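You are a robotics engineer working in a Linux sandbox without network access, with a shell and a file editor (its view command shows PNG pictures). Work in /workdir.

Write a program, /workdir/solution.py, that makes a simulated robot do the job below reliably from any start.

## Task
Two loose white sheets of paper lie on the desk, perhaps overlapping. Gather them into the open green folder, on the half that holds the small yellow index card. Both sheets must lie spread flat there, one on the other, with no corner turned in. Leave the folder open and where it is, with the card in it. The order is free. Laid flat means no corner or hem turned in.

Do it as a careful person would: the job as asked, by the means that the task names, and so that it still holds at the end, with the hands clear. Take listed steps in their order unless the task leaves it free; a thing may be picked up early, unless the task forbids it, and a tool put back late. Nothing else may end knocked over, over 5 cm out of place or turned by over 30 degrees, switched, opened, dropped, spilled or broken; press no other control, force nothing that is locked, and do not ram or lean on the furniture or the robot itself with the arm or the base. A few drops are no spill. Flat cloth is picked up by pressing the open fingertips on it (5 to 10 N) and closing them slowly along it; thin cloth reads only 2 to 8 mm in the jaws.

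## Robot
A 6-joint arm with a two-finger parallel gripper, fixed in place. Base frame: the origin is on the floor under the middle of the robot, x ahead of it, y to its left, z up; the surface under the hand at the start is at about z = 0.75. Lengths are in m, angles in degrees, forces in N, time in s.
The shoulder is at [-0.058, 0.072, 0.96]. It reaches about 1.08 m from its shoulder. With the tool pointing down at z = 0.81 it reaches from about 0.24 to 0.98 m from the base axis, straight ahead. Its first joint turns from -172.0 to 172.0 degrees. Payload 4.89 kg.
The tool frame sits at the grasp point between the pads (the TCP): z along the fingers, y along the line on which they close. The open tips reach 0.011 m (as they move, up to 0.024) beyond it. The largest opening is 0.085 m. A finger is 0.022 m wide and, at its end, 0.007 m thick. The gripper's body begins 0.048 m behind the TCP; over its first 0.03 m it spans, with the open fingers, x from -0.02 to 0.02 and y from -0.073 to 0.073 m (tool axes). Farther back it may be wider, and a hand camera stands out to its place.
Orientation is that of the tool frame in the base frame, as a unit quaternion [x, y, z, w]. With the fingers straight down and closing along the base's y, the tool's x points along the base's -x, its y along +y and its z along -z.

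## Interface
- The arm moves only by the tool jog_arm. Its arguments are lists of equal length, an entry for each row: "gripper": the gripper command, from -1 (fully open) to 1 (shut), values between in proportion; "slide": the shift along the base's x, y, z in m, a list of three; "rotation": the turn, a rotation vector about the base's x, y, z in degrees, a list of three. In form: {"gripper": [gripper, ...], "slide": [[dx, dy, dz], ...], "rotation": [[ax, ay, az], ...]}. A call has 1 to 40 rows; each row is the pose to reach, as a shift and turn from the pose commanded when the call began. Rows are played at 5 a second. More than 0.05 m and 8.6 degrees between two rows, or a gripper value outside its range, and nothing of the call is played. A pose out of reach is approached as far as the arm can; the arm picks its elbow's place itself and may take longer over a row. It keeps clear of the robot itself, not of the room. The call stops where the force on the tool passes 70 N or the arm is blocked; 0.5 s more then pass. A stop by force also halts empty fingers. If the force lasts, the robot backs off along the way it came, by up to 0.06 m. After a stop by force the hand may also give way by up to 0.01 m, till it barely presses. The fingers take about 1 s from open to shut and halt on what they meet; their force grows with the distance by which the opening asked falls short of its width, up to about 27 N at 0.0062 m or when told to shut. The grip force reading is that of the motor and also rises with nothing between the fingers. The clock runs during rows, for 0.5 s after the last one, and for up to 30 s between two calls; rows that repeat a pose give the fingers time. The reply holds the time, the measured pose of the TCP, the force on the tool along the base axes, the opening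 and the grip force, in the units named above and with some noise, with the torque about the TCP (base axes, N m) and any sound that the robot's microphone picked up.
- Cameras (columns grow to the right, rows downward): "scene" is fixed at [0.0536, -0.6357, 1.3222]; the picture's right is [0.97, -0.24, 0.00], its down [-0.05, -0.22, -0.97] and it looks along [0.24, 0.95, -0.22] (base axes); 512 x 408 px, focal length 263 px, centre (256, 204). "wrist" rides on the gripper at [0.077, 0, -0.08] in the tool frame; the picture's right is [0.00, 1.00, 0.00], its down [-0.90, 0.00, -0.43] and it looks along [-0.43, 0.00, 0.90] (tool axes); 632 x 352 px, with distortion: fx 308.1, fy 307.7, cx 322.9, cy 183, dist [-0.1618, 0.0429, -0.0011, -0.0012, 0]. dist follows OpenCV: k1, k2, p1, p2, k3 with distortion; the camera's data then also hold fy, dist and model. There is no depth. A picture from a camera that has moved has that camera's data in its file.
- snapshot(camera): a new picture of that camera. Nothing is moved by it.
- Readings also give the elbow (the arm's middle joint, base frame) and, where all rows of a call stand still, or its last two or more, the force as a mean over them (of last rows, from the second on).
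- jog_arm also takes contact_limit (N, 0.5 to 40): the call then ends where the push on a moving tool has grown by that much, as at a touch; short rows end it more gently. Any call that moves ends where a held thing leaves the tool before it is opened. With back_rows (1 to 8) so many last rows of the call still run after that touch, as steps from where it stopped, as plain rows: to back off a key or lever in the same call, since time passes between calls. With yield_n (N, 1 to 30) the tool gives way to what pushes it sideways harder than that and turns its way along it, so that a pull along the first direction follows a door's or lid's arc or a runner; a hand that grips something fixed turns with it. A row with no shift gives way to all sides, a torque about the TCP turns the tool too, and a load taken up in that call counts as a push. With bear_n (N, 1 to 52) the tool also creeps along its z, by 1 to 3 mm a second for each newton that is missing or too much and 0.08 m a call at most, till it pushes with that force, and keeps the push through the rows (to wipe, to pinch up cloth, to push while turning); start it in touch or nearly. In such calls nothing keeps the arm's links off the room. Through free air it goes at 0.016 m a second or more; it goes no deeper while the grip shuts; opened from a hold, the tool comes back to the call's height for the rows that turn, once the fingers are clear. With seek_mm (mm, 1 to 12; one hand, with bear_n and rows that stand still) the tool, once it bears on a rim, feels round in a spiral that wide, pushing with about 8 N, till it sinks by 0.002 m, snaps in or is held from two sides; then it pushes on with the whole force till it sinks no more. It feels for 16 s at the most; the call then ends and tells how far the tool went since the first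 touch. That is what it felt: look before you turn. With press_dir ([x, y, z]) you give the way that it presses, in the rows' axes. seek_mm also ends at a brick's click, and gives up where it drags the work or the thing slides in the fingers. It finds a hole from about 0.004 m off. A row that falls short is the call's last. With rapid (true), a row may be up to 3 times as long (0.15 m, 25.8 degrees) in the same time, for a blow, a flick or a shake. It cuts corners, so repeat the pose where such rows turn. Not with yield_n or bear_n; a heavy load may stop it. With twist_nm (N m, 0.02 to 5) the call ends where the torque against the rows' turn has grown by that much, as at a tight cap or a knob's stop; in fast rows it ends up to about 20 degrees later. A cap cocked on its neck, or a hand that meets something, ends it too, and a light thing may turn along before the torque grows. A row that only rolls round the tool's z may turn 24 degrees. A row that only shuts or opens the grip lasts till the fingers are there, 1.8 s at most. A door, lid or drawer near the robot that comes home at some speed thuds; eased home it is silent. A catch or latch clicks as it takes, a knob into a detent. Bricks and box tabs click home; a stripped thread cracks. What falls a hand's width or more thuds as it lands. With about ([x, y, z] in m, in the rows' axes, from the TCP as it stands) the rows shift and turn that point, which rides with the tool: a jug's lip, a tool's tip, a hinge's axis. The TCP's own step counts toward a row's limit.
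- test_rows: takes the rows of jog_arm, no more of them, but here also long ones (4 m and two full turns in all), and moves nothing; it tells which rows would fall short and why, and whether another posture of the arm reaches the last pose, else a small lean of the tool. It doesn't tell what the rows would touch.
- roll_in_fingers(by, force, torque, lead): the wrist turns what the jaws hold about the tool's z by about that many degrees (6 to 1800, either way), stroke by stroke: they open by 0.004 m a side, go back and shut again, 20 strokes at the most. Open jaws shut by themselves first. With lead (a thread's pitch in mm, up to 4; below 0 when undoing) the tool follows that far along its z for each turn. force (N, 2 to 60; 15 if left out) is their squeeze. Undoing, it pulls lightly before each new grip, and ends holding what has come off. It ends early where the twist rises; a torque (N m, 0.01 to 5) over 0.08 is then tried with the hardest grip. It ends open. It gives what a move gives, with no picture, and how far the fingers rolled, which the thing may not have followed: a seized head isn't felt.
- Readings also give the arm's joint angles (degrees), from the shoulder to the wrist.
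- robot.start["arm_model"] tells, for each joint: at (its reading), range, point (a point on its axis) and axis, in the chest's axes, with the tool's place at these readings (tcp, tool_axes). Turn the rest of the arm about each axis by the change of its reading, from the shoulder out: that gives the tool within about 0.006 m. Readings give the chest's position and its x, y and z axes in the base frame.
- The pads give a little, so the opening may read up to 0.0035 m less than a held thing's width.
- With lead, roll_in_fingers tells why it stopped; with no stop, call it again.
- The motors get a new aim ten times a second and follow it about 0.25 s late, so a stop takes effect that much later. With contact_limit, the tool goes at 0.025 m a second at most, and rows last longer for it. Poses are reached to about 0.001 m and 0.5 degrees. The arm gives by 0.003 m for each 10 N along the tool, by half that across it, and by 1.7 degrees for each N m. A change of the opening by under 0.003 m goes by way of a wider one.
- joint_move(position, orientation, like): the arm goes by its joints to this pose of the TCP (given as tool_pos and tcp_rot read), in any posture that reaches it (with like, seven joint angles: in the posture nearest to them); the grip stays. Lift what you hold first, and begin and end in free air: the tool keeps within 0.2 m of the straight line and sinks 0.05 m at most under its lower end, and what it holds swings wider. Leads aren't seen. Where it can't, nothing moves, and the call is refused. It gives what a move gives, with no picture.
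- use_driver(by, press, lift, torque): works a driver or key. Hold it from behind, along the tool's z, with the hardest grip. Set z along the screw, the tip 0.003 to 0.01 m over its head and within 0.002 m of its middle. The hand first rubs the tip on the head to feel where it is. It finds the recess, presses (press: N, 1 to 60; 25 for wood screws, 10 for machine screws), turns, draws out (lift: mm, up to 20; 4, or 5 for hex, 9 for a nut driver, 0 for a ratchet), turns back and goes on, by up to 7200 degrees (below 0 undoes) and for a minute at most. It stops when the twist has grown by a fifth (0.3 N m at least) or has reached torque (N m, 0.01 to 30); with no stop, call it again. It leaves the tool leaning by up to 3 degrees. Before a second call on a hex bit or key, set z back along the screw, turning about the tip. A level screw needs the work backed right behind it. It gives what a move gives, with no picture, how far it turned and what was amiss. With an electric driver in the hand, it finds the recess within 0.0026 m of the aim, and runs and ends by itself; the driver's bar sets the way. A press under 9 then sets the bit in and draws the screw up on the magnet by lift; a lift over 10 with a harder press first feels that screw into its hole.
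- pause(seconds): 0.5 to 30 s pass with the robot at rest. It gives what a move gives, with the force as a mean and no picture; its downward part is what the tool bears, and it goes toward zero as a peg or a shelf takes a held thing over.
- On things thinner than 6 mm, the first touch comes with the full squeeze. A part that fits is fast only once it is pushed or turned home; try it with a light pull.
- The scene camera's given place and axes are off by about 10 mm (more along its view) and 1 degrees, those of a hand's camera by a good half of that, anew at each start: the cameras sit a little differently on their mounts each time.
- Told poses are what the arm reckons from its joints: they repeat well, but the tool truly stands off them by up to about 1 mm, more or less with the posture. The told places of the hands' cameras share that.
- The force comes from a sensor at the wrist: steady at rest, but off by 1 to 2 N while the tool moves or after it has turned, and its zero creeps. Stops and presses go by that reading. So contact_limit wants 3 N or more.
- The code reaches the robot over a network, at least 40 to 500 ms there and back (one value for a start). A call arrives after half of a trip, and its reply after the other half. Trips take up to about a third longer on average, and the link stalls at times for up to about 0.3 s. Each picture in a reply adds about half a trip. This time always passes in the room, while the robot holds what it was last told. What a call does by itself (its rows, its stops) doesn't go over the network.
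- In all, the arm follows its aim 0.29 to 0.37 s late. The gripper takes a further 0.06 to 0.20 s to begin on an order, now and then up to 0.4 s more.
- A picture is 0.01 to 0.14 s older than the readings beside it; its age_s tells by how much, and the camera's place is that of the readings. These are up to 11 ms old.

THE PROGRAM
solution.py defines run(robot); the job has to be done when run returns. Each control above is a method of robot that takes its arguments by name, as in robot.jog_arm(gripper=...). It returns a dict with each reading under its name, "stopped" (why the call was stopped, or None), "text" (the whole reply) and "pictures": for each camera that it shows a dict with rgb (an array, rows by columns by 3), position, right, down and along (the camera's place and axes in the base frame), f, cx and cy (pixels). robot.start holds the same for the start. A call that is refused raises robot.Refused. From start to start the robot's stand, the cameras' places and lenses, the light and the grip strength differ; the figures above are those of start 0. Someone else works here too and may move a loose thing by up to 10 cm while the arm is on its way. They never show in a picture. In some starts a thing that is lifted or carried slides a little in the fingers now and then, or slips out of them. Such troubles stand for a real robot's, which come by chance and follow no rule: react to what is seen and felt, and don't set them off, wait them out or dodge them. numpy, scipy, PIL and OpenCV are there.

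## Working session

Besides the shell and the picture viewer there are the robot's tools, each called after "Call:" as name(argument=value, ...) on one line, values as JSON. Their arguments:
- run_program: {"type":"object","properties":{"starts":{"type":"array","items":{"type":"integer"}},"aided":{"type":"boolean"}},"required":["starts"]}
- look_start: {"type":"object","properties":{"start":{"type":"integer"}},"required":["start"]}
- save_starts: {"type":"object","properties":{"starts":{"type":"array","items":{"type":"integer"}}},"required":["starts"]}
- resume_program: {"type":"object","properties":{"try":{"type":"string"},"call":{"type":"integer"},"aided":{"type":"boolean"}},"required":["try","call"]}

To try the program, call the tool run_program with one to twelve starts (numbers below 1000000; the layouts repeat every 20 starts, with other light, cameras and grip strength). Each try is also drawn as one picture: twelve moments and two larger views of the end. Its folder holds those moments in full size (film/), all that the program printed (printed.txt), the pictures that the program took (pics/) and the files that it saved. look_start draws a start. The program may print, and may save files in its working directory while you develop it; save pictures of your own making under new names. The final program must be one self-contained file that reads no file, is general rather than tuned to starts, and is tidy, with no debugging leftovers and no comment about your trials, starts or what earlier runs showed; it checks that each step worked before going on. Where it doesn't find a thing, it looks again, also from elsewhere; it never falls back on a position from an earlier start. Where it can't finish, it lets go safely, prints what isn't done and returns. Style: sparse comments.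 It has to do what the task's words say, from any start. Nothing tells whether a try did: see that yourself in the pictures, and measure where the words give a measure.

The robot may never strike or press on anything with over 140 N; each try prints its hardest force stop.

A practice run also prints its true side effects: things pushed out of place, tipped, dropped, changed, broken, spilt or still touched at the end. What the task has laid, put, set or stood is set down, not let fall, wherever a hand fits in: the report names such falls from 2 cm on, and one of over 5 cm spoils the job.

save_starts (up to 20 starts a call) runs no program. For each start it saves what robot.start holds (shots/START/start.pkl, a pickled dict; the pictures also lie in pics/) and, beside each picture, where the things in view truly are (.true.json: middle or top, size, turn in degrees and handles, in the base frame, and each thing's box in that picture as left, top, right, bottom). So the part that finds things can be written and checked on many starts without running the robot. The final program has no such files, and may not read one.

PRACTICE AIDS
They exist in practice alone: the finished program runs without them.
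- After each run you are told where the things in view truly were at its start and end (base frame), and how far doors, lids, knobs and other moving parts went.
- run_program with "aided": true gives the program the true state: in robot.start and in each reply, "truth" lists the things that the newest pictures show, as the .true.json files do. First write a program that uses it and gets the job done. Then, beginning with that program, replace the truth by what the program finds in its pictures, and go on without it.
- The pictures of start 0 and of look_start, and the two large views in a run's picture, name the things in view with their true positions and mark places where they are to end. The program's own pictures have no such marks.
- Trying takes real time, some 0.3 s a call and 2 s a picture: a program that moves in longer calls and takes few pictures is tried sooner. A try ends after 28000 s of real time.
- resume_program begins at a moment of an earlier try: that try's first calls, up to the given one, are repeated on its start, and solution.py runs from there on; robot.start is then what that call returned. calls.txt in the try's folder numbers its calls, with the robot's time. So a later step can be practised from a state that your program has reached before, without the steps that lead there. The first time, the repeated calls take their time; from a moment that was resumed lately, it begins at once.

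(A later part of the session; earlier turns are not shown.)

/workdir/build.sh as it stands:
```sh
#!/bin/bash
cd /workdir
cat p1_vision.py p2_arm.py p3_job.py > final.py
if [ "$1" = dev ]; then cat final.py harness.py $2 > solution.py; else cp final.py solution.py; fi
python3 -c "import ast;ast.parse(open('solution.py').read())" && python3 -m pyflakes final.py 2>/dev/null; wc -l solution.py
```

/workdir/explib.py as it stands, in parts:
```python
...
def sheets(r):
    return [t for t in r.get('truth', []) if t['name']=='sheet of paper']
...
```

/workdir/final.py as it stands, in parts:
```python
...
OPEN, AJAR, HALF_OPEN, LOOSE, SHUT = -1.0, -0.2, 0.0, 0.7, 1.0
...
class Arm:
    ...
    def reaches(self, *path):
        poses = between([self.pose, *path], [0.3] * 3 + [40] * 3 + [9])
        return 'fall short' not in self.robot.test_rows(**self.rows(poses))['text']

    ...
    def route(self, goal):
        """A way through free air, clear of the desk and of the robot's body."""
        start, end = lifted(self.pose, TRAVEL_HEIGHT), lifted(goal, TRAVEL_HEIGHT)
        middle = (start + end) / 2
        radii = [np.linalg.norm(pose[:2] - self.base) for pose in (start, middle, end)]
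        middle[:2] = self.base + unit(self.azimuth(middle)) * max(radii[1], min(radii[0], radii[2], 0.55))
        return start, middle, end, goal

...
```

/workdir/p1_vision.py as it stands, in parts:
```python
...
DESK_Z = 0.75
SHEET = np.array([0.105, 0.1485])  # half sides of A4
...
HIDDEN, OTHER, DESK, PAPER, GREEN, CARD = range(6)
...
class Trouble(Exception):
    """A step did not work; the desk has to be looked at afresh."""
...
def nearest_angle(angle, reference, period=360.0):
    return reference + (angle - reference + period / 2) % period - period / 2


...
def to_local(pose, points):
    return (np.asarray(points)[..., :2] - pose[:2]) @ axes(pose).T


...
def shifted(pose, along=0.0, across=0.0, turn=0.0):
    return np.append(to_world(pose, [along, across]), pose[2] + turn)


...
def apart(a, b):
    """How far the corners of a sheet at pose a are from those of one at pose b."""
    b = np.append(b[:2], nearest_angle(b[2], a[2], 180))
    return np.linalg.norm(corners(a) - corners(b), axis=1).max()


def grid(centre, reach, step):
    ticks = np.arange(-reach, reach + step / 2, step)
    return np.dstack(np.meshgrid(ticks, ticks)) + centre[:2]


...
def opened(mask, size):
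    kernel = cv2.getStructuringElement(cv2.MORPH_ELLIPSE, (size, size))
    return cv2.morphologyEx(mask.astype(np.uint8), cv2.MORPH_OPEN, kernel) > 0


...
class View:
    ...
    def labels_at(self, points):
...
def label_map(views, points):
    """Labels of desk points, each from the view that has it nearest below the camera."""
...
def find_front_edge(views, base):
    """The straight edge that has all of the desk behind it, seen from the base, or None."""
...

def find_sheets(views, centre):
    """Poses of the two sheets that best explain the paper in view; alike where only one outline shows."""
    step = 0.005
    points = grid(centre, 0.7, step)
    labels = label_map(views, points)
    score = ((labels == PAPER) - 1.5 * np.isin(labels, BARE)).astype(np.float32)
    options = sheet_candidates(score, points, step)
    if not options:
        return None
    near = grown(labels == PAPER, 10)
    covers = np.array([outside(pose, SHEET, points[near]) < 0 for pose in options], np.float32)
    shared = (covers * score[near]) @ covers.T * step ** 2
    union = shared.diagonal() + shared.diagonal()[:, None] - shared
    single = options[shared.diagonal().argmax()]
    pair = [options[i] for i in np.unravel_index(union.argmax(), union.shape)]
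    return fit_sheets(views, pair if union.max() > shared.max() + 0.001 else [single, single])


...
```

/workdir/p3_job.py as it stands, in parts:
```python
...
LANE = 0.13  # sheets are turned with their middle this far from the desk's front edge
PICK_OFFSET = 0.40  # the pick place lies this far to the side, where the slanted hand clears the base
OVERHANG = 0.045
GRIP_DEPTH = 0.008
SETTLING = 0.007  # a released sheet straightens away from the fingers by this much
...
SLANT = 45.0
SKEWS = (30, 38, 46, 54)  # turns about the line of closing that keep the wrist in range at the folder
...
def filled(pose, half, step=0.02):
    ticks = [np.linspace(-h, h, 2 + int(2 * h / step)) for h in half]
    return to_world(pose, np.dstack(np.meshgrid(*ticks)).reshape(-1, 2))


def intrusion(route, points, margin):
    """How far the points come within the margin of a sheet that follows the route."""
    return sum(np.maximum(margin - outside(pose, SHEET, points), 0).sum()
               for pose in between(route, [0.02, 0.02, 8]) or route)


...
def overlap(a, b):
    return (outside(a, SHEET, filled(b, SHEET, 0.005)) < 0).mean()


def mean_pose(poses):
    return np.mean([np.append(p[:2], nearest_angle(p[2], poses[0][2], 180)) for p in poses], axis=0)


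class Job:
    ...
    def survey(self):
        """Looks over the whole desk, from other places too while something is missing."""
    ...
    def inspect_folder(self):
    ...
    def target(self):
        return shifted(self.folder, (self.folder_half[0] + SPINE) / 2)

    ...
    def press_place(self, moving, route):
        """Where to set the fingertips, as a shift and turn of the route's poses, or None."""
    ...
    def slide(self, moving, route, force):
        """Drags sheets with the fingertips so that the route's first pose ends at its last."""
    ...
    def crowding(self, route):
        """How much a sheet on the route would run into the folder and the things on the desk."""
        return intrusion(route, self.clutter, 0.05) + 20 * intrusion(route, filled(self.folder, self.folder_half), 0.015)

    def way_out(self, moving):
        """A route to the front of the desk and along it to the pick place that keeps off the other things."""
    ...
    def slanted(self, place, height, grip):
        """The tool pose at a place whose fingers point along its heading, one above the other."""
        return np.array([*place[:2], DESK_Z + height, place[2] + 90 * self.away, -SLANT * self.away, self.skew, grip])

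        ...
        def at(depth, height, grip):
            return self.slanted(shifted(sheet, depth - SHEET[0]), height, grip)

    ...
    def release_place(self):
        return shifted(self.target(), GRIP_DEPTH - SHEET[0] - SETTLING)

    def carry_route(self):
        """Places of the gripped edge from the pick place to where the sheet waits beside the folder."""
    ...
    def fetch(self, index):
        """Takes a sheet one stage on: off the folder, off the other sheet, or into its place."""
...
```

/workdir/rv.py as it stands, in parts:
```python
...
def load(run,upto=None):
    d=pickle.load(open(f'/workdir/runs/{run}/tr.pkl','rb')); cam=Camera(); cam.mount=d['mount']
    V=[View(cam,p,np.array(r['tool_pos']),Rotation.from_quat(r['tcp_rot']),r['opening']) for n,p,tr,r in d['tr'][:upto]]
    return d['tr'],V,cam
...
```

```bash
cd /workdir && cat p3_job.py
```

```text
# ---------- the job ----------

LANE = 0.13  # sheets are turned with their middle this far from the desk's front edge
PICK_OFFSET = 0.40  # the pick place lies this far to the side, where the slanted hand clears the base
OVERHANG = 0.045
GRIP_DEPTH = 0.008
SETTLING = 0.007  # a released sheet straightens away from the fingers by this much
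TRAILING = (0.093, 0.0, -1.0)  # the flat part of a carried sheet, as a shift and turn from the grip
SLANT = 45.0
SKEWS = (30, 38, 46, 54)  # turns about the line of closing that keep the wrist in range at the folder
SPINE = 0.012  # half width of the folder's spine
PADS = np.array([[x, y] for x in (-0.011, 0.011) for y in (-0.029, 0.029)])  # both fingertips, half open
PAD = np.array([[x, y] for x in (-0.011, 0.011) for y in (0, 0.008)])  # one fingertip, from its inner face


def filled(pose, half, step=0.02):
    ticks = [np.linspace(-h, h, 2 + int(2 * h / step)) for h in half]
    return to_world(pose, np.dstack(np.meshgrid(*ticks)).reshape(-1, 2))


def intrusion(route, points, margin):
    """How far the points come within the margin of a sheet that follows the route."""
    return sum(np.maximum(margin - outside(pose, SHEET, points), 0).sum()
               for pose in between(route, [0.02, 0.02, 8]) or route)


def carried(route, pose):
    """The route of a thing at the pose that moves along with the given route."""
    return [shifted(step, *relative(route[0], pose)) for step in route]


def overlap(a, b):
    return (outside(a, SHEET, filled(b, SHEET, 0.005)) < 0).mean()


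def mean_pose(poses):
    return np.mean([np.append(p[:2], nearest_angle(p[2], poses[0][2], 180)) for p in poses], axis=0)


class Job:
    def __init__(self, robot):
        self.arm = Arm(robot)
        self.camera = Camera()
        self.folder = self.folder_half = self.card = self.card_half = None
        self.edge = self.away = self.clutter = self.sheets = None
        self.laid = self.nudges = self.turned_back = 0
        self.skew = SKEWS[0]

    # looking

    def look(self, pose):
        self.arm.travel(pose)
        return self.arm.picture(self.camera)

    def look_at(self, point, yaw, height):
        """A picture with the point in the part that the fingers leave free, the camera at that height."""
        azimuth = self.arm.azimuth(point)
        spot = point[:2] - unit(yaw) * (0.29 * height - 0.077)
        for back in np.arange(0, 0.45, 0.04):
            pose = upright(spot - back * unit(azimuth), height - 0.08, nearest_angle(yaw, azimuth), OPEN)
            if np.linalg.norm(pose[:2] - self.arm.base) < 0.76 and self.arm.reaches(*self.arm.route(pose)):
                return self.look(pose)
        raise Trouble('no place to look from')

    def look_at_folder(self, folder):
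        return self.look_at(folder, nearest_angle(folder[2] + 90, self.arm.azimuth(folder), 180), 0.46)

    def sweep(self, radius, offset):
        """Pictures from an arc round the base, as far as the desk goes."""
        def view(azimuth):
            return self.look(upright(self.arm.base + radius * unit(azimuth), 0.45, azimuth, OPEN))

        first = self.arm.azimuth(self.arm.pose) + offset
        views = [view(first)]
        for way in (35, -35):
            for azimuth in first + way * np.arange(1, 5):
                if (label_map(views, grid(self.arm.base + 0.6 * unit(azimuth), 0.06, 0.02)) >= DESK).mean() < 0.6:
                    break
                views.append(view(azimuth))
        return views

    def measure_folder(self, views):
        """Finds folder and card, and corrects the camera's mounting with them."""
        rough = find_folder(views, self.arm.base)
        if rough is None:
            return
        views += [self.look_at_folder(rough[0][0]), self.look_at(rough[1][0], rough[0][0][2], 0.40)]
        exact = calibrate(views, *rough)
        if exact is not None:
            self.camera.mount, (self.folder, self.folder_half), (card, self.card_half) = exact
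            self.card = np.append(to_local(self.folder, card), card[2] - self.folder[2])

    def survey(self):
        """Looks over the whole desk, from other places too while something is missing."""
        views, sheets = [], None
        for radius, offset in ((0.5, 0), (0.57, 17), (0.44, -9)):
            views = self.sweep(radius, offset) + (views if self.folder is not None else [])
            if self.folder is None:
                self.measure_folder(views)
            if self.folder is not None and self.edge is None:
                self.edge = find_front_edge(views, self.arm.base)
            if self.edge is not None:
                sheets = find_sheets(views, shifted(self.edge, 0.35)) or sheets
            if sheets and (apart(*sheets) > 0.02 or self.laid >= 2):
                break
        for name, thing in (('folder', self.folder), ("desk's edge", self.edge), ('sheets', sheets)):
            if thing is None:
                raise Trouble(f'the {name} could not be found')
        self.sheets = sheets
        self.folder[2] = nearest_angle(self.folder[2], self.edge[2])
        self.away = np.sign(self.folder[2] - self.edge[2])
        points = grid(shifted(self.edge, 0.35), 0.7, 0.015)
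        self.clutter = points[opened(label_map(views, points) == OTHER, 2) & (to_local(self.edge, points)[..., 0] > 0.03)]

    def track(self, view, *expected):
        """Updates the sheets that the view shows; the expected ones must be among them."""
        fitted = fit_sheets([view], self.sheets)
        if fitted is None or any(seen_share([view], fitted[i]) < 0.6 for i in expected):
            raise Trouble('a sheet is not where it was expected')
        self.sheets = [new if seen_share([view], new) >= 0.6 else old for new, old in zip(fitted, self.sheets)]

    def inspect_folder(self):
        view = self.look_at_folder(self.folder)
        folder = fit_folder(view, self.folder, self.folder_half)
        if folder is None or np.linalg.norm(folder[:2] - self.folder[:2]) > 0.03:
            guess = self.folder if folder is None else folder
            view = self.look_at(guess, self.arm.azimuth(guess), 0.5)
            folder = fit_folder(view, guess, self.folder_half)
        if folder is None:
            raise Trouble('the folder is not where it was expected')
        self.folder = folder
        on_it = [i for i in range(2) if outside(folder, self.folder_half, self.sheets[i]) < 0]
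        if on_it:
            self.track(view, *on_it)

    # sliding

    def target(self):
        return shifted(self.folder, (self.folder_half[0] + SPINE) / 2)

    def spill(self, sheet):
        """How far the sheet sticks out over the folder's half."""
        half = [(self.folder_half[0] - SPINE) / 2, self.folder_half[1]]
        return outside(self.target(), half, corners(sheet)).max()

    def press_costs(self, moving, pads):
        """How bad each place for the pads is; their corners are given by step of the way and place."""
        def gaps(pose, half):
            return outside(pose, half, pads).min(2)

        reach = np.linalg.norm(pads - self.arm.base, axis=-1).max(2)
        on_folder = (outside(self.folder, self.folder_half, pads) < 0.003).sum(2)
        usable = (to_local(self.edge, pads)[..., 0].min((0, 2)) > 0.01) & (reach.max(0) < 0.97)
        cost = 0.2 * reach[0] + 0.05 * on_folder.any(0) + 0.3 * (np.diff(on_folder, axis=0) > 0).any(0)
        for raised in ((shifted(self.folder, *self.card), self.card_half), (self.folder, [SPINE, self.folder_half[1]])):
            gap = gaps(*raised).min(0)
            usable &= gap > 0.004
            cost += 0.2 * (gap < 0.02)
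        tips = (pads[0, :, :2] + pads[0, :, 2:]) / 2
        for i, sheet in enumerate(self.sheets):
            if i in moving:
                # a pad may overhang the paper on the bare desk, but would drag the folder
                usable &= outside(sheet, SHEET, tips).max(1) < -0.001
                usable &= ~on_folder.any(0) | (outside(sheet, SHEET, pads[0]).max(1) < -0.004)
            else:
                gap = gaps(sheet, SHEET)
                usable &= gap[0] > 0.002
                cost += 3 * np.maximum(0.015 - gap[0], 0) + 0.3 * (gap.min(0) < 0)
        return np.where(usable, cost, np.inf)

    def press_place(self, moving, route):
        """Where to set the fingertips, as a shift and turn of the route's poses, or None."""
        way = [route[0], *between(route, [0.03, 0.03, 15])]
        spots = filled(np.zeros(3), SHEET - 0.002, 0.004)
        best, least = None, np.inf
        for turn in np.arange(-360, 361, 90):
            twist = max(abs(pose[2] + turn - self.arm.azimuth(pose)) for pose in way)
            if twist < 125:
                pads = spots[:, None] + to_world(np.array([0, 0, turn]), PADS)
                cost = self.press_costs(moving, np.array([to_world(pose, pads) for pose in way]))
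                cost += np.linalg.norm(spots, axis=1) + 0.0001 * twist
                if cost.min() < least:
                    best, least = np.append(spots[cost.argmin()], turn), cost.min()
        return best

    def bear_on(self, hand, grip, force):
        """Makes sure that the sheets are still there and presses on them; gives the tool's height."""
        view = self.look(upright(hand, 0.18, hand[2], grip))
        if misfit([view], self.sheets, SHEET, 0.012, BARE, [PAPER]) > 0.001:
            raise Trouble('a sheet has moved')
        self.arm.press(upright(hand, 0.012, hand[2], grip), force)
        return self.arm.pose[2] - DESK_Z

    def slide(self, moving, route, force):
        """Drags sheets with the fingertips so that the route's first pose ends at its last."""
        place = self.press_place(moving, route)
        if place is None:
            raise Trouble('no place to press on the sheet')
        hand = [shifted(pose, *place) for pose in [route[0], *between(route, [0.03, 0.03, 10])]]
        height = self.bear_on(hand[0], HALF_OPEN, force)
        self.arm.move(*[upright(h, height, h[2], HALF_OPEN) for h in hand[1:]], step=0.016, turn=5.5, bear_n=force)
        self.arm.rise()
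        for i in moving:
            self.sheets[i] = carried(route, self.sheets[i])[-1]

    def crowding(self, route):
        """How much a sheet on the route would run into the folder and the things on the desk."""
        return intrusion(route, self.clutter, 0.05) + 20 * intrusion(route, filled(self.folder, self.folder_half), 0.015)

    def way_out(self, moving):
        """A route to the front of the desk and along it to the pick place that keeps off the other things."""
        def cost(route):
            return (sum(self.crowding(carried(route, other)) if i in moving else intrusion(route, filled(other, SHEET), 0.015)
                        for i, other in enumerate(self.sheets))
                    + 0.1 * np.linalg.norm(np.diff(route, axis=0)[:, :2], axis=1).sum())

        sheet, goal = self.sheets[moving[0]], shifted(self.edge, LANE, self.away * PICK_OFFSET)
        sheet[2] = nearest_angle(sheet[2], goal[2], 180)
        shifts = [aside * unit(self.edge[2] + 90) for aside in (0, -0.02, 0.02, -0.05, 0.05)]
        shifts += [out * unit(self.folder[2]) for out in (0.1, 0.2)]
        routes = []
        for shift in shifts:
            first = sheet + np.append(shift, 0)
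            for drift in (0, -0.06, 0.06, -0.15, 0.15):
                lane = to_world(self.edge, [LANE, to_local(self.edge, first)[1] + drift])
                routes.append([sheet, first, np.append(lane, sheet[2]), goal])
        return min(routes, key=cost)

    def straddles(self):
        """Hand poses and openings that put the fingers on different sheets, where their outlines cross."""
        a, b = self.sheets
        spots = filled(mean_pose(self.sheets), SHEET + 0.05, 0.003)
        spots = spots[(np.abs([outside(a, SHEET, spots), outside(b, SHEET, spots)]).max(0) < 0.03)
                      & (to_local(self.edge, spots)[:, 0] > 0.07) & (outside(self.folder, self.folder_half, spots) > 0.07)
                      & (np.linalg.norm(spots - self.arm.base, axis=1) < 0.92)]
        for yaw, width in product(np.arange(0, 360, 10), (0.024, 0.038, 0.052)) if len(spots) else ():
            pad = to_world(np.array([0, 0, yaw]), PAD + [0, width / 2])
            room = np.min([np.minimum(0.005 - outside(own, SHEET, at).max(1), outside(other, SHEET, at).min(1))
                           for own, other, at in ((a, b, spots[:, None] + pad), (b, a, spots[:, None] - pad))], axis=0)
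            if room.max() > 0.004:
                yield np.append(spots[room.argmax()], yaw), width

    def part(self):
        """Overlapping sheets cling, so a finger is set on each and the hand opened; False where none fits."""
        options = []
        for (hand, width), bias in product(self.straddles(), (-1, 0, 1)):
            stroke = np.append((0.08 - width) / 2 * unit(hand[2] + 90), 0)
            ends = [self.sheets[0] + (bias + 1) * stroke, self.sheets[1] + (bias - 1) * stroke]
            if overlap(*ends) < overlap(*self.sheets) - 0.03 and to_local(self.edge, ends)[:, 0].min() > 0.08:
                cost = overlap(*ends) + 0.3 * sum(self.crowding([end]) for end in ends)
                options.append((cost, hand, width, hand + bias * stroke, ends))
        if not options:
            return False
        _, hand, width, end, ends = min(options, key=lambda option: option[0])
        hand[2] = nearest_angle(hand[2], self.arm.azimuth(hand), 180)
        height = self.bear_on(hand, grip_for(width), 6)
        self.arm.move(upright(end, height - 0.008, hand[2], grip_for(0.08)), grip_step=0.08, bear_n=6)
        self.arm.rise()
        self.sheets = ends
        return True

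    def bring_to_edge(self, moving):
        """Slides a sheet until its long side hangs over the desk's edge; gives its pose."""
        for _ in range(5):
            sheet = self.sheets[moving[0]]
            sheet[2] = nearest_angle(sheet[2], self.edge[2], 180)
            goal = shifted(self.edge, SHEET[0] - OVERHANG, self.away * PICK_OFFSET)
            hanging = -to_local(self.edge, corners(sheet)[1:3])[:, 0]
            if np.abs(hanging - OVERHANG).max() < 0.007 and apart(sheet, goal) < 0.03:
                return sheet
            self.slide(moving, [sheet, goal] if apart(sheet, goal) < 0.13 else self.way_out(moving), 6)
            view = self.look_at(self.sheets[moving[0]], self.edge[2], 0.38)
            self.track(view, *moving)
            edge = fit_edge([view], self.arm.base, self.edge)
            if edge is None:
                raise Trouble("the desk's edge is not where it was expected")
            self.edge = edge
        raise Trouble('the sheet does not follow the fingertips')

    # carrying

    def slanted(self, place, height, grip):
        """The tool pose at a place whose fingers point along its heading, one above the other."""
        return np.array([*place[:2], DESK_Z + height, place[2] + 90 * self.away, -SLANT * self.away, self.skew, grip])

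    def take(self, sheet):
        def at(depth, height, grip):
            return self.slanted(shifted(sheet, depth - SHEET[0]), height, grip)

        for self.skew in SKEWS:
            places = self.carry_route() + [shifted(self.release_place(), -0.065)]
            if self.arm.reaches(*self.arm.route(at(-0.06, 0.04, AJAR)), at(0.022, 0.0065, AJAR),
                                *[self.slanted(place, 0.04, AJAR) for place in places]):
                break
        else:
            raise Trouble('the arm cannot carry a sheet to the folder')
        self.arm.travel(at(-0.06, 0.04, AJAR))
        self.arm.move(at(-0.055, 0.0065, AJAR), step=0.02)
        self.arm.move(at(0.022, 0.0065, AJAR), step=0.012)
        self.arm.move(at(0.022, 0.0435, AJAR), step=0.008, rest=0)
        self.arm.move(at(GRIP_DEPTH, 0.0405, SHUT), grip_step=0.16, rest=4)
        if not self.arm.holds_paper():
            raise Trouble('the fingers missed the sheet')

    def release_place(self):
        return shifted(self.target(), GRIP_DEPTH - SHEET[0] - SETTLING)

    def carry_route(self):
        """Places of the gripped edge from the pick place to where the sheet waits beside the folder."""
        entry = shifted(self.release_place(), 0.22, 0.08 * self.away)
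        _, side, turn = self.away * relative(self.edge, entry)
        depth = 0.17 + 0.0025 * (self.skew - SKEWS[0])
        lane = [(0.05, PICK_OFFSET, 0), (0.07, PICK_OFFSET, 45), (depth, PICK_OFFSET - 0.08, 90),
                (depth, side + 0.17, 90), (depth + 0.02, side + 0.05, turn)]
        return [shifted(self.edge, *np.multiply(place, [1, self.away, self.away])) for place in lane] + [entry]

    def carry(self, *poses, step):
        self.arm.move(*poses, step=step, turn=4)
        if not self.arm.holds_paper():
            raise Trouble('the sheet slipped out of the fingers')

    def corrected(self, place, grip, view):
        """The release place, made up for a sheet that has slid in the fingers."""
        expected = shifted(grip, *TRAILING)
        held = fit_trailing_sheet(view, expected)
        if held is None or apart(held, expected) < 0.007:
            return place
        along, across, turn = relative(held, grip)
        for share in (1, 0.5, 0):
            other = shifted(shifted(shifted(place, *TRAILING), turn=(share - 1) * turn), along, across, turn)
            if self.arm.reaches(self.slanted(other, 0.034, SHUT), self.slanted(shifted(other, -0.05), 0.042, SHUT)):
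                return other
        return place

    def lay(self):
        *lane, entry = self.carry_route()
        self.carry(*[self.slanted(place, 0.048, SHUT) for place in lane], self.slanted(entry, 0.058, SHUT), step=0.02)
        view = self.arm.picture(self.camera)
        if misfit([view], [self.folder], self.folder_half, 0.006, [DESK], [GREEN]) > 0.0012 and self.turned_back < 2:
            self.turned_back += 1
            self.carry(self.slanted(lane[-1], 0.048, SHUT), step=0.02)
            raise Trouble('the folder has moved')
        place = self.corrected(self.release_place(), entry, view)
        self.carry(self.slanted(shifted(place, 0.03), 0.048, SHUT), step=0.012)
        self.carry(self.slanted(place, 0.034, SHUT), step=0.006)
        self.let_go()

    def let_go(self):
        """Lowers and frees a held sheet, then draws the hand clear."""
        arm = self.arm
        if abs(arm.pose[4]) > SLANT / 2 and arm.pose[2] < DESK_Z + 0.1:
            place = np.append(arm.pose[:2], arm.pose[3] - 90 * self.away)
            if arm.holds_paper():
                arm.move(self.slanted(place, 0.034, SHUT), step=0.006, rest=0)
            height, grip = arm.pose[2] - DESK_Z, min(arm.pose[6], LOOSE)
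            arm.move(self.slanted(place, height, grip), grip_step=0.11)
            arm.move(self.slanted(shifted(place, -0.05), height + 0.008, grip), step=0.008, rest=0)
        arm.rise()

    def fetch(self, index):
        """Takes a sheet one stage on: off the folder, off the other sheet, or into its place."""
        self.track(self.look_at(self.sheets[index], self.arm.azimuth(self.sheets[index]), 0.48), index)
        sheet = self.sheets[index]
        on_folder = outside(self.folder, self.folder_half, filled(sheet, SHEET)).min() < -0.02
        together = apart(*self.sheets) < 0.03 if on_folder else overlap(*self.sheets) > 0.1
        if together and not on_folder and self.part():
            return
        inward = unit(nearest_angle(sheet[2], self.edge[2], 180))
        moving = sorted(range(2), key=lambda i: self.sheets[i][:2] @ inward) if together else [index]
        if on_folder:
            self.slide(moving, self.way_out(moving), 6)
            return
        self.take(self.bring_to_edge(moving))
        self.lay()
        self.laid += len(moving)
        self.nudges = 0
        for i in moving:
            self.sheets[i] = self.target()

    def step(self):
        """Does the next thing that the desk's state calls for; False once there is none."""
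        if self.sheets is None:
            self.survey()
        self.inspect_folder()
        target = self.target()
        errors = [apart(sheet, target) for sheet in self.sheets]
        placed = [i for i in range(2) if errors[i] < 0.035
                  or errors[i] < 0.07 and self.press_place([i], self.way_out([i])) is None]
        if apart(*self.sheets) > 0.02:
            self.laid = len(placed)
        if placed and self.nudges < 3:
            middle = mean_pose([self.sheets[i] for i in placed])
            if apart(middle, target) > 0.004 and max(self.spill(self.sheets[i]) for i in placed) > -0.001:
                self.nudges += 1
                self.slide(placed, [middle, np.append(target[:2], nearest_angle(target[2], middle[2], 180))], 3.5)
                return True
        if len(placed) == 2:
            return False
        way = [shifted(place, SHEET[0]) for place in self.carry_route()] + [target]
        self.fetch(max((i for i in range(2) if i not in placed),
                       key=lambda i: intrusion(way, filled(self.sheets[i], SHEET), 0.06)))
        return True

    def shortcomings(self):
        notes = [f'a sheet sticks out of the folder by {100 * self.spill(sheet):.0f} cm'
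                 for sheet in self.sheets if self.spill(sheet) > 0.008]
        return notes or (['only one sheet could be made out'] if self.laid < 2 else [])


def run(robot):
    job = Job(robot)
    notes, troubles = ['the sheets do not both lie in the folder'], 0
    for _ in range(30):
        try:
            if not job.step():
                notes = job.shortcomings()
                break
        except (Trouble, robot.Refused) as trouble:
            print(f'Setback: {trouble}.')
            troubles += 1
            job.sheets = None
            for _ in range(3):
                with suppress(Trouble, robot.Refused):
                    job.let_go()
                    break
            if troubles == 8:
                break
    print('Not done: ' + '; '.join(notes) + '.' if notes else 'Both sheets lie in the folder.')
```

View /workdir/start0/pics/000_scene.png

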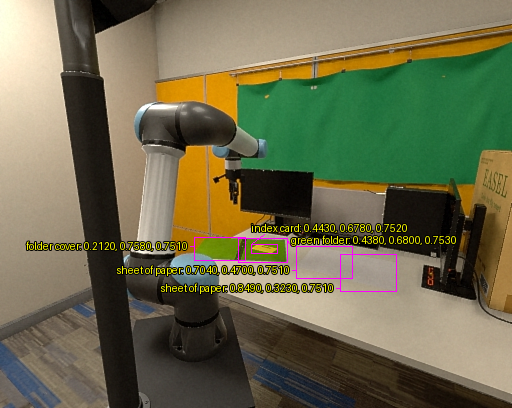

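```bash
cd /workdir && cat t4.py && cat rv.py && cat k5.py && cat f_offset.py f_slip.py f_overlap.py f_resume.py && ls runs | tail -30
```

```text
from rv import *
from scipy.spatial import cKDTree
ims=[]
for run,k in (('015_start22',6),('007_start0',5),('011_start21',5)):
    TR,V,cam=load(run,k); base=np.array([.06,0]); edge=find_front_edge(V,base)
    pts=grid(shifted(edge,.35),.7,.015); lab=label_map(V,pts)
    cl=opened(lab==OTHER,2)&(to_local(edge,pts)[...,0]>.03)
    im=PAL[lab].copy(); im[cl]=(255,0,0)
    # tall things: points 0.2 m up that no view sees the desk through
    thru=np.zeros(lab.shape,bool); seen=thru.copy()
    for v in V:
        pos=v.placement()[0]; H=pos[2]-DESK_Z; q=pos[:2]+(pts-pos[:2])*H/(H-0.15)
        l=v.labels_at(q); thru|=l>=DESK; seen|=(l==OTHER)&(to_local(edge,q)[...,0]>.03)
    im2=PAL[lab].copy(); im2[seen&~thru]=(255,0,255)
    tree=cKDTree(pts[cl]); T=[tpose(t) for t in TR[2][2] if t['name']=='sheet of paper']
    print(run,[round(tree.query(t[:2])[0],3) for t in T],'pick',tree.query(shifted(edge,.13,-.4)[:2])[0].round(3),'hit',tree.query([.746,-.014])[0].round(3))
    ims.append(np.vstack([cv2.resize(i[::-1],None,fx=5,fy=5,interpolation=0) for i in (im,im2)]))
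cv2.imwrite('pics/a.png',np.hstack(ims)[...,::-1])
import pickle,sys
exec(open('/workdir/final.py').read())
PAL=np.array([[0,0,0],[70,70,70],[200,170,120],[255,255,255],[0,170,0],[255,220,0]],'u1')
def tpose(t):
    c=np.array(t['own_corners']); e=c[1]-c[0]+c[2]-c[3]
    return np.append(c.mean(0)[:2],heading_of(e))
def dbg(v):
    im=(0.45*v.rgb+0.55*PAL[v.labels]).astype('u1')
    for rays,col in((v.paper_outline(),(255,0,0)),(v.folder_outline(),(0,0,255)),(v.card_outline(),(255,0,255))):
        if len(rays):
            for q in cv2.projectPoints(rays,np.zeros(3),np.zeros(3),v.lens,v.dist)[0][:,0]: cv2.circle(im,(int(round(q[0])),int(round(q[1]))),1,col,-1)
    return im
def sheet_of(ims,cols,out,sc=0.75):
    ims=[cv2.resize(i,None,fx=sc,fy=sc,interpolation=cv2.INTER_AREA) for i in ims]
    while len(ims)%cols: ims.append(ims[0]*0)
    cv2.imwrite(out,np.vstack([np.hstack(ims[i:i+cols]) for i in range(0,len(ims),cols)])[...,::-1])
def load(run,upto=None):
    d=pickle.load(open(f'/workdir/runs/{run}/tr.pkl','rb')); cam=Camera(); cam.mount=d['mount']
    V=[View(cam,p,np.array(r['tool_pos']),Rotation.from_quat(r['tcp_rot']),r['opening']) for n,p,tr,r in d['tr'][:upto]]
    return d['tr'],V,cam
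if __name__=='__main__':
    ims=[]
    for a in sys.argv[2:]:
        run,ks=a.split(':'); TR,V,cam=load(run,1+max(int(k.strip('r')) for k in ks.split(',')))
        for k in ks.split(','):
            ims.append(TR[int(k[:-1])][1]['rgb'] if k[-1]=='r' else dbg(V[int(k)]))
    c=int(sys.argv[1]); sheet_of(ims,c,'/workdir/pics/a.png',min(1,3/c))
from k4 import *
def route(self,depth=0.17,th=90):
    entry = shifted(self.release_place(), 0.22, 0.08 * self.away)
    turn_in = self.away * to_local(self.edge, entry)[1] + 0.05
    lane = (0.05, PICK_OFFSET, 0), (0.07, PICK_OFFSET, 45), (depth, PICK_OFFSET - 0.08, th), (depth, turn_in+0.12, th), (depth+0.02,turn_in,self.away*(entry[2]-self.edge[2]))
    return [shifted(self.edge, depth, self.away * side, self.away * turn) for depth, side, turn in lane] + [entry]
for depth,th in ((0.17,90),(0.17,75),(0.20,90),(0.23,90)):
  Job.carry_route=lambda s: route(s,depth,th); print('depth',depth,th)
  for st,df in [(s,(0,0,0)) for s in ((0,0),(0,.05),(-.05,.05),(-.05,.1),(-.1,.1),(0,.15))]+[((-.05,.05),d) for d in ((-.08,-.03,-19),(-.1,0,0))]:
    out=''
    for sk in (22,30,38,46,54):
        Q,ok=joints(path(mk(st,df),sk)); out+='  | %d j3 %d j4 %d j6 %d@%d%s'%(sk,Q[:,2].max(),Q[:,3].max(),Q[:,5].max(),len(Q)-Q[:,5].argmax(),'' if ok else ' NO')
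    print('%-30s'%str((st,df)),out)

# fault: the first sheet is laid 1.5 cm / 4 deg off, the second 2.2 cm the other way
_rp = Job.corrected
_cnt = [0]
def _bad(self, place, grip, view):
    p = _rp(self, place, grip, view); _cnt[0] += 1
    if _cnt[0] == 1: _log('FAULT 1'); return shifted(p, 0.012, 0.008, -4)
    if _cnt[0] == 2: _log('FAULT 2'); return shifted(p, -0.012, -0.018, 2)
    return p
Job.corrected = _bad

# fault: fingers open when the sheet is a given distance short of its release place
_SHORT = [0.11, None, 0.06, None]
_cnt = [0]
_corr = Job.corrected
def _bad(self, place, grip, view):
    p = _corr(self, place, grip, view); k = _cnt[0]; _cnt[0] += 1
    d = _SHORT[k] if k < len(_SHORT) else None
    if d is not None:
        _log('FAULT slip', d)
        at = p + (grip - p) * d / 0.22
        self.carry(self.slanted(at, 0.05, SHUT), step=0.012)
        self.arm.move(self.slanted(at, 0.05, 0.8), rest=1)
        self.arm.move(self.slanted(shifted(at, -0.04), 0.05, 0.8), step=0.012, rest=0)
        self.arm.move(self.slanted(shifted(at, -0.04), 0.05, SHUT), rest=3)
    return p
Job.corrected = _bad

# set-up: lay one sheet partly over the other, push the pair back, then run the program afresh
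_OFF = (0.06, 0.05, 22)
_run2 = _run
def _run(p):
    j = Job(p); j.survey()
    a = int(np.argmin([np.linalg.norm(s[:2] - j.folder[:2]) for s in j.sheets])); b = 1 - a
    j.bring_to_edge([a])
    B = shifted(j.edge, 0.20, -0.06, -90); j.sheets[b][2] = nearest_angle(j.sheets[b][2], B[2], 180)
    j.slide([b], [j.sheets[b], B], 6)
    j.take(j.sheets[a])
    lane = j.carry_route()[:3]
    lane[2] = shifted(j.edge, 0.17, -0.36, -90)
    goal = shifted(shifted(B, *_OFF), -0.104)
    j.carry(*[j.slanted(q, 0.048, SHUT) for q in lane + [goal]], step=0.02)
    j.let_go()
    j.survey()
    mid = mean_pose(j.sheets); end = np.append(to_world(j.edge, [0.42, -0.10]), mid[2] + 10)
    j.slide([0, 1], [mid, end], 6)
    j.arm.travel(upright(np.array([0.26, 0.5]), 0.3, 60, OPEN))
    _log('FAULT set-up done')
    p.start = {**p.start, **p.last}
    _run2(p)

_run3 = _run
def _run(p):
    print(sorted(p.start))
    p.start = {'arm_model': {'point': [[0.06, 0, 0]]}, 'chest position': [0, 0, 0], **p.start}
    _run3(p)
003_start11
003_start2
003_start8
004_start0
004_start13
004_start16
004_start2
004_start5
004_start7
005_start0
006_start0
006_start1
006_start2
007_start0
007_start1
007_start10
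007_start11
007_start3
007_start4
007_start6
007_start7
007_start8
007_start9
008_start11
010_start20
011_start21
012_start22
013_start22
014_start22
015_start22
```

```bash
cd /workdir && sed -i "s/tree.query(shifted(edge,.13,-.4)\[:2\])\[0\].round(3)/round(tree.query(shifted(edge,.13,-.4)[:2])[0],3)/; s/tree.query(\[.746,-.014\])\[0\].round(3)/round(tree.query([.746,-.014])[0],3)/" t4.py && python3 t4.py && cat k4.py
```

```text
015_start22 [0.311, 0.343] pick 0.343 hit 0.216
007_start0 [0.291, 0.212] pick 0.361 hit 0.272
011_start21 [0.29, 0.233] pick 0.344 hit 0.265
import pickle, numpy as np
exec(open('final.py').read())
d=pickle.load(open('shots/2/start.pkl','rb')); M=d['arm_model']; C=np.array(d['chest position'])
IDX=[0,1,3,4,5,6]
P0=np.array([M['point'][i] for i in IDX],float); AX=np.array([M['axis'][i] for i in IDX],float); AX/=np.linalg.norm(AX,axis=1,keepdims=True); AT=np.array([M['at'][i] for i in IDX]); TA=np.array(M['tool_axes']).T
def rod(a,t):
    K=np.array([[0,-a[2],a[1]],[a[2],0,-a[0]],[-a[1],a[0],0]]); return np.eye(3)+np.sin(t)*K+(1-np.cos(t))*K@K
def fk(q):
    R=np.eye(3); t=np.zeros(3); pts=[]; axs=[]
    for i in range(6):
        p=R@P0[i]+t; a=R@AX[i]; pts.append(p+C); axs.append(a); r=rod(a,np.radians(q[i]-AT[i])); R=r@R; t=r@(t-p)+p
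    return R@M['tcp']+t+C,R@TA,np.array(pts),np.array(axs)
def ik(pose,q):
    Rg=orientation(pose).as_matrix(); q=q.copy()
    for _ in range(30):
        P,R,pts,axs=fk(q); E=Rg@R.T; e=np.r_[pose[:3]-P,0.5*np.array([E[2,1]-E[1,2],E[0,2]-E[2,0],E[1,0]-E[0,1]])]
        if np.abs(e).max()<2e-4: return q,True
        J=np.vstack([np.cross(axs,P-pts).T,axs.T]); dq=np.degrees(np.linalg.solve(J.T@J+1e-5*np.eye(6),J.T@e)); q+=dq*min(1,15/np.abs(dq).max())
    return q,False
class A:
    base=np.array([.06,0])
    def azimuth(s,p): return heading_of(p[:2]-s.base)
def mk(stand=(0,0),df=(0,0,0)):
    j=Job.__new__(Job); j.arm=A(); s=stand[0]*unit(45)+stand[1]*unit(135)
    j.folder=shifted(np.array([.443+s[0]+df[0],.678+s[1]+df[1],-19.+df[2]]),-.1285); j.folder_half=np.array([.245,.1535])
    j.edge=np.append(A.base+(0.2862+stand[0])*unit(45),45.); j.away=-1
    return j
def path(j,skew):
    sheet=shifted(j.edge,SHEET[0]-OVERHANG,-PICK_OFFSET)
    def sl(p,h): x=j.slanted(p,h,1); x[5]=skew; return x
    at=lambda d,h: sl(shifted(sheet,d-SHEET[0]),h)
    r=j.release_place()
    return [at(-.06,.04),at(-.055,.0065),at(.022,.0065),at(.008,.04)]+[sl(p,.048) for p in j.carry_route()]+[sl(shifted(r,.03),.048),sl(r,.034),sl(shifted(r,-.05),.042)]
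def joints(ps):
    q=np.array([-62,29,115,98,64,-41.]); Q=[]; ok=True
    for p in [ps[0]]+between(ps,[.04]*3+[8]*3+[9]):
        q,o=ik(p,q); ok&=o; Q.append(q)
    return np.array(Q),ok
if __name__=='__main__':
    print([M['range'][i] for i in IDX])
    for st in ((0,0),(0,.05),(-.05,.05),(-.05,.1),(-.1,.1),(-.1,0),(.05,0),(.05,.1),(0,-.1),(0,.15)):
        for sk in (30,45):
            Q,ok=joints(path(mk(st),sk)); print(st,sk,ok,Q.min(0).round(),Q.max(0).round())
    for df in ((-.08,-.03,-19),(-.1,0,0),(-.07,-.07,0),(0,-.1,0),(0,0,-20),(0,0,20),(.07,.07,0),(.1,0,20)):
        for sk in (30,45,55):
            Q,ok=joints(path(mk((-.05,.05),df),sk)); print(df,sk,ok,Q.min(0).round(),Q.max(0).round())
```

View /workdir/pics/a.png

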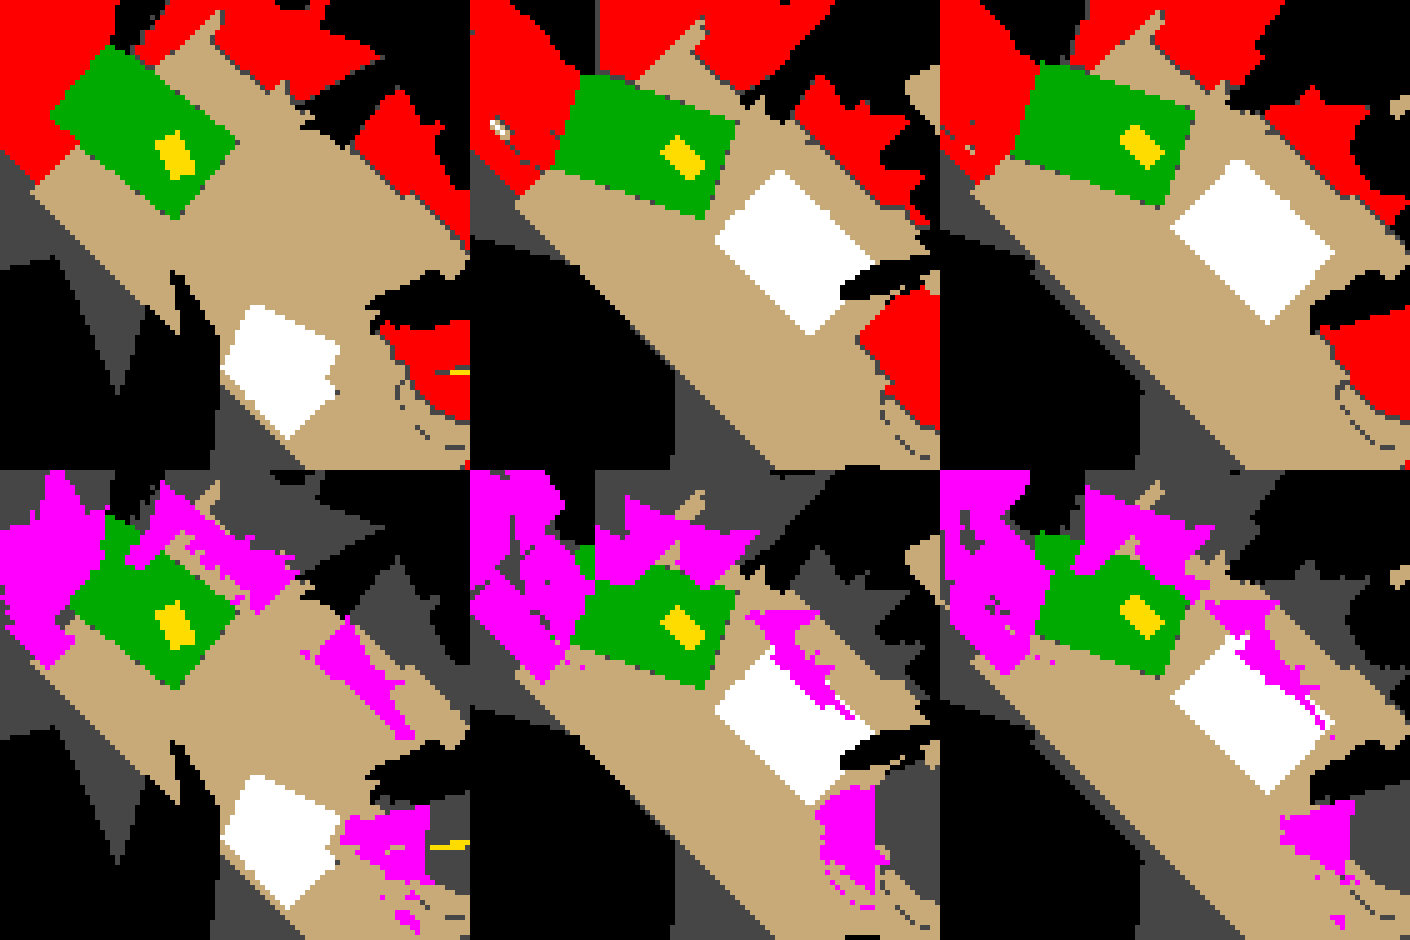

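```bash
cd /workdir && cp p3_job.py p3_job.bak2 && cp p1_vision.py p1_vision.bak2 && python3 - <<'EOF'
import re
s=open('p1_vision.py').read()
s=s.replace('''def find_sheets(views, centre):
    """Poses of the two sheets that best explain the paper in view; alike where only one outline shows."""
    step = 0.005
    points = grid(centre, 0.7, step)
    labels = label_map(views, points)
''','''def find_obstacles(views, edge, height):
    """Places over the desk at that height through which no view sees the desk."""
    points = grid(shifted(edge, 0.35), 0.7, 0.015)
    blocked, clear = np.zeros((2, *points.shape[:2]), bool)
    for view in views:
        above = view.position[2] - DESK_Z
        behind = view.position[:2] + (points - view.position[:2]) * above / (above - height)
        labels = view.labels_at(behind)
        blocked |= (labels == OTHER) & (to_local(edge, behind)[..., 0] > 0.03)
        clear |= labels >= DESK
    return points[opened(blocked & ~clear, 2)]


def find_sheets(views, edge):
    """Poses of the two sheets that best explain the paper in view; alike where only one outline shows."""
    step = 0.005
    points = grid(shifted(edge, 0.35), 0.7, step)
    labels = np.where(to_local(edge, points)[..., 0] > -0.08, label_map(views, points), HIDDEN)
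''')
open('p1_vision.py','w').write(s)

s=open('p3_job.py').read()
def rep(a,b):
    global s
    assert s.count(a)==1,(s.count(a),a)
    s=s.replace(a,b)
rep("SKEWS = (30, 38, 46, 54)  # turns about the line of closing that keep the wrist in range at the folder","SKEW = 30.0  # a turn about the line of closing that keeps the wrist in range at the folder")
rep("self.edge = self.away = self.clutter = self.sheets = None","self.edge = self.away = self.clutter = self.overhead = self.sheets = None")
rep("""        self.laid = self.nudges = self.turned_back = 0
        self.skew = SKEWS[0]
""","""        self.laid = self.nudges = self.turned_back = self.askew = 0
""")
rep("find_sheets(views, shifted(self.edge, 0.35))","find_sheets(views, self.edge)")
rep("""        points = grid(shifted(self.edge, 0.35), 0.7, 0.015)
        self.clutter = points[opened(label_map(views, points) == OTHER, 2) & (to_local(self.edge, points)[..., 0] > 0.03)]
""","""        self.clutter, self.overhead = (find_obstacles(views, self.edge, height) for height in (0, 0.15))
""")
rep("""    def spill(self, sheet):""","""    def aim(self):
        \"\"\"Where sheets are laid: turned from the target where the wrist's range asks for that.\"\"\"
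        return shifted(self.target(), turn=-self.away * self.askew)

    def pick_place(self, depth=SHEET[0] - OVERHANG):
        return shifted(self.edge, depth, self.away * PICK_OFFSET)

    def spill(self, sheet):""")
rep("sheet, goal = self.sheets[moving[0]], shifted(self.edge, LANE, self.away * PICK_OFFSET)","sheet, goal = self.sheets[moving[0]], self.pick_place(LANE)")
rep("""            goal = shifted(self.edge, SHEET[0] - OVERHANG, self.away * PICK_OFFSET)
""","""            goal = self.pick_place()
""")
rep("""                cost = overlap(*ends) + 0.3 * sum(self.crowding([end]) for end in ends)
""","""                room = np.linalg.norm(self.overhead - hand[:2], axis=1).min(initial=0.14)
                cost = overlap(*ends) + 0.3 * sum(self.crowding([end]) for end in ends) - 10 * room
""")
rep("-SLANT * self.away, self.skew, grip])","-SLANT * self.away, SKEW, grip])")
rep("""        for self.skew in SKEWS:
            places = self.carry_route() + [shifted(self.release_place(), -0.065)]
            if self.arm.reaches(*self.arm.route(at(-0.06, 0.04, AJAR)), at(0.022, 0.0065, AJAR),
                                *[self.slanted(place, 0.04, AJAR) for place in places]):
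                break
        else:
            raise Trouble('the arm cannot carry a sheet to the folder')
""","")
rep("""    def take(self, sheet):""","""    def plan_carry(self):
        \"\"\"Settles how far askew sheets have to be laid; False where the arm can't carry them at all.\"\"\"
        for self.askew in (0, 8, 16, 24, 32):
            places = [self.pick_place(-0.1), *self.carry_route(), shifted(self.release_place(), -0.065)]
            first, *rest = (self.slanted(place, 0.04, AJAR) for place in places)
            if self.arm.reaches(*self.arm.route(first), *rest):
                return True
        return False

    def take(self, sheet):""")
rep("return shifted(self.target(), GRIP_DEPTH - SHEET[0] - SETTLING)","return shifted(self.aim(), GRIP_DEPTH - SHEET[0] - SETTLING)")
rep("depth = 0.17 + 0.0025 * (self.skew - SKEWS[0])","depth = max(0.17, 0.405 - np.linalg.norm(self.edge[:2] - self.arm.base))")
rep("""            self.sheets[i] = self.target()
""","""            self.sheets[i] = self.aim()
""")
a=s.index("    def step(self):"); b=s.index("    def shortcomings")
s=s[:a]+'''    def hindrance(self, index):
        """How much a sheet lies in the way of fetching the other one."""
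        points = filled(self.sheets[index], SHEET)
        way = [shifted(place, SHEET[0]) for place in self.carry_route()] + [self.aim()]
        return intrusion(way, points, 0.06) + 100 * intrusion([self.pick_place(LANE)], points, 0.05)

    def step(self):
        """Does the next thing that the desk's state calls for; False once there is none."""
        if self.sheets is None:
            self.survey()
        self.inspect_folder()
        can_carry = self.plan_carry()
        errors = [min(apart(sheet, self.aim()), apart(sheet, self.target())) for sheet in self.sheets]
        placed = [i for i in range(2) if errors[i] < 0.035
                  or errors[i] < 0.07 and self.press_place([i], self.way_out([i])) is None]
        if apart(*self.sheets) > 0.02:
            self.laid = len(placed)
        if placed and self.nudges < 3:
            middle = mean_pose([self.sheets[i] for i in placed])
            goal = self.target() if len(placed) == 2 else self.aim()
            goal[2] = nearest_angle(goal[2], middle[2], 180)
            if apart(middle, goal) > 0.004 and max(self.spill(self.sheets[i]) for i in placed) > -0.001:
                self.nudges += 1
                self.slide(placed, [middle, goal], 3.5)
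                return True
        if len(placed) == 2:
            return False
        if not can_carry:
            raise Trouble('the arm cannot carry a sheet to the folder')
        self.fetch(max((i for i in range(2) if i not in placed), key=self.hindrance))
        return True

'''+s[b:]
open('p3_job.py','w').write(s)
EOF
./build.sh dev
cat > t5.py <<'EOF'
from rv import *
ims=[]
for run,k in (('015_start22',6),('007_start0',5),('011_start21',5)):
    TR,V,cam=load(run,k); base=np.array([.06,0]); edge=find_front_edge(V,base)
    pts=grid(shifted(edge,.35),.7,.015); lab=label_map(V,pts)
    old=pts[opened(lab==OTHER,2)&(to_local(edge,pts)[...,0]>.03)]
    a,b=(find_obstacles(V,edge,h) for h in (0,.15))
    print(len(old),len(a),len(b),np.linalg.norm(b-[.746,-.014],axis=1).min(), [np.round(x,3) for x in find_sheets(V,edge)])
EOF
python3 t5.py
```

```text
1053 solution.py
1598 1590 1158 0.07049000677206324 [array([ 6.0400e-01, -2.1000e-02,  4.3788e+01]), array([6.1200e-01, 5.3000e-02, 6.4713e+01])]
1744 1733 1351 0.13066306063727648 [array([  0.704,   0.469, 136.942]), array([  0.85 ,   0.321, 137.522])]
1494 1486 1229 0.11011945753122739 [array([  0.814,   0.356, 137.524]), array([  0.668,   0.504, 137.014])]
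```

Call:
resume_program(try="012_start22", call=107, aided=true)

```text
start 22: the program ran to its end; ended at 622 s after 219 calls; force stops 0; side effects: none; picture: runs/016_start22/film.png
truly, at the start (base frame, m): sheet of paper middle [0.633, 0.47, 0.751], its own corners [[0.455, 0.433, 0.75], [0.608, 0.29, 0.75], [0.811, 0.508, 0.752], [0.657, 0.651, 0.751]], 100% lying open; open folder top [0.372, 0.679, 0.751], turned -19.0 degrees; sheet of paper middle [0.778, 0.323, 0.751], its own corners [[0.601, 0.285, 0.75], [0.756, 0.143, 0.75], [0.956, 0.362, 0.751], [0.801, 0.504, 0.752]], 100% lying open; right monitor power key middle [0.824, 0.024, 0.866], slid to -0.0 (shut 0.0, open 0.002); right monitor brighter key middle [0.844, 0.041, 0.867], slid to -0.0 (shut 0.0, open 0.002); right monitor dimmer key middle [0.86, 0.055, 0.868], slid to -0.0 (shut 0.0, open 0.002)
truly, at the end (base frame, m): sheet of paper middle [0.294, 0.648, 0.753], its own corners [[0.12, 0.597, 0.752], [0.284, 0.466, 0.752], [0.469, 0.698, 0.753], [0.304, 0.829, 0.753]], 100% lying open; open folder top [0.295, 0.648, 0.751], turned -38.0 degrees; sheet of paper middle [0.297, 0.646, 0.752], its own corners [[0.123, 0.594, 0.751], [0.288, 0.464, 0.751], [0.471, 0.698, 0.753], [0.306, 0.827, 0.751]], 100% lying open; folder cover middle [0.104, 0.8, 0.751], turned to 180.0 degrees (shut 0.0, open 180.0); green folder middle [0.291, 0.651, 0.753], turned -38.0 degrees
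truly, parts that move: right monitor power key slides from 0 (shut) to 2 (open) mm: -0 at the start, -0 to -0 on the way, -0 at the end; right monitor brighter key slides from 0 (shut) to 2 (open) mm: -0 at the start, -0 to -0 on the way, -0 at the end; right monitor dimmer key slides from 0 (shut) to 2 (open) mm: -0 at the start, -0 to -0 on the way, -0 at the end; folder cover turns from 0 (shut) to 180 (open) degrees: 180 at the start, 180 to 180 on the way, 180 at the end; left monitor screen turns from 0 (shut) to 12 (open) degrees: 0 at the start, 0 to 0 on the way, 0 at the end; left monitor dimmer key slides from 0 (shut) to 2 (open) mm: -0 at the start, -0 to -0 on the way, -0 at the end; right monitor screen turns from 0 (shut) to 12 (open) degrees: 2 at the start, 2 to 6 on the way, 5.4 at the end; right mouse right button slides from 0 (shut) to 1 (open) mm: -0 at the start, -0 to -0 on the way, -0 at the end
Both sheets lie in the folder.
```

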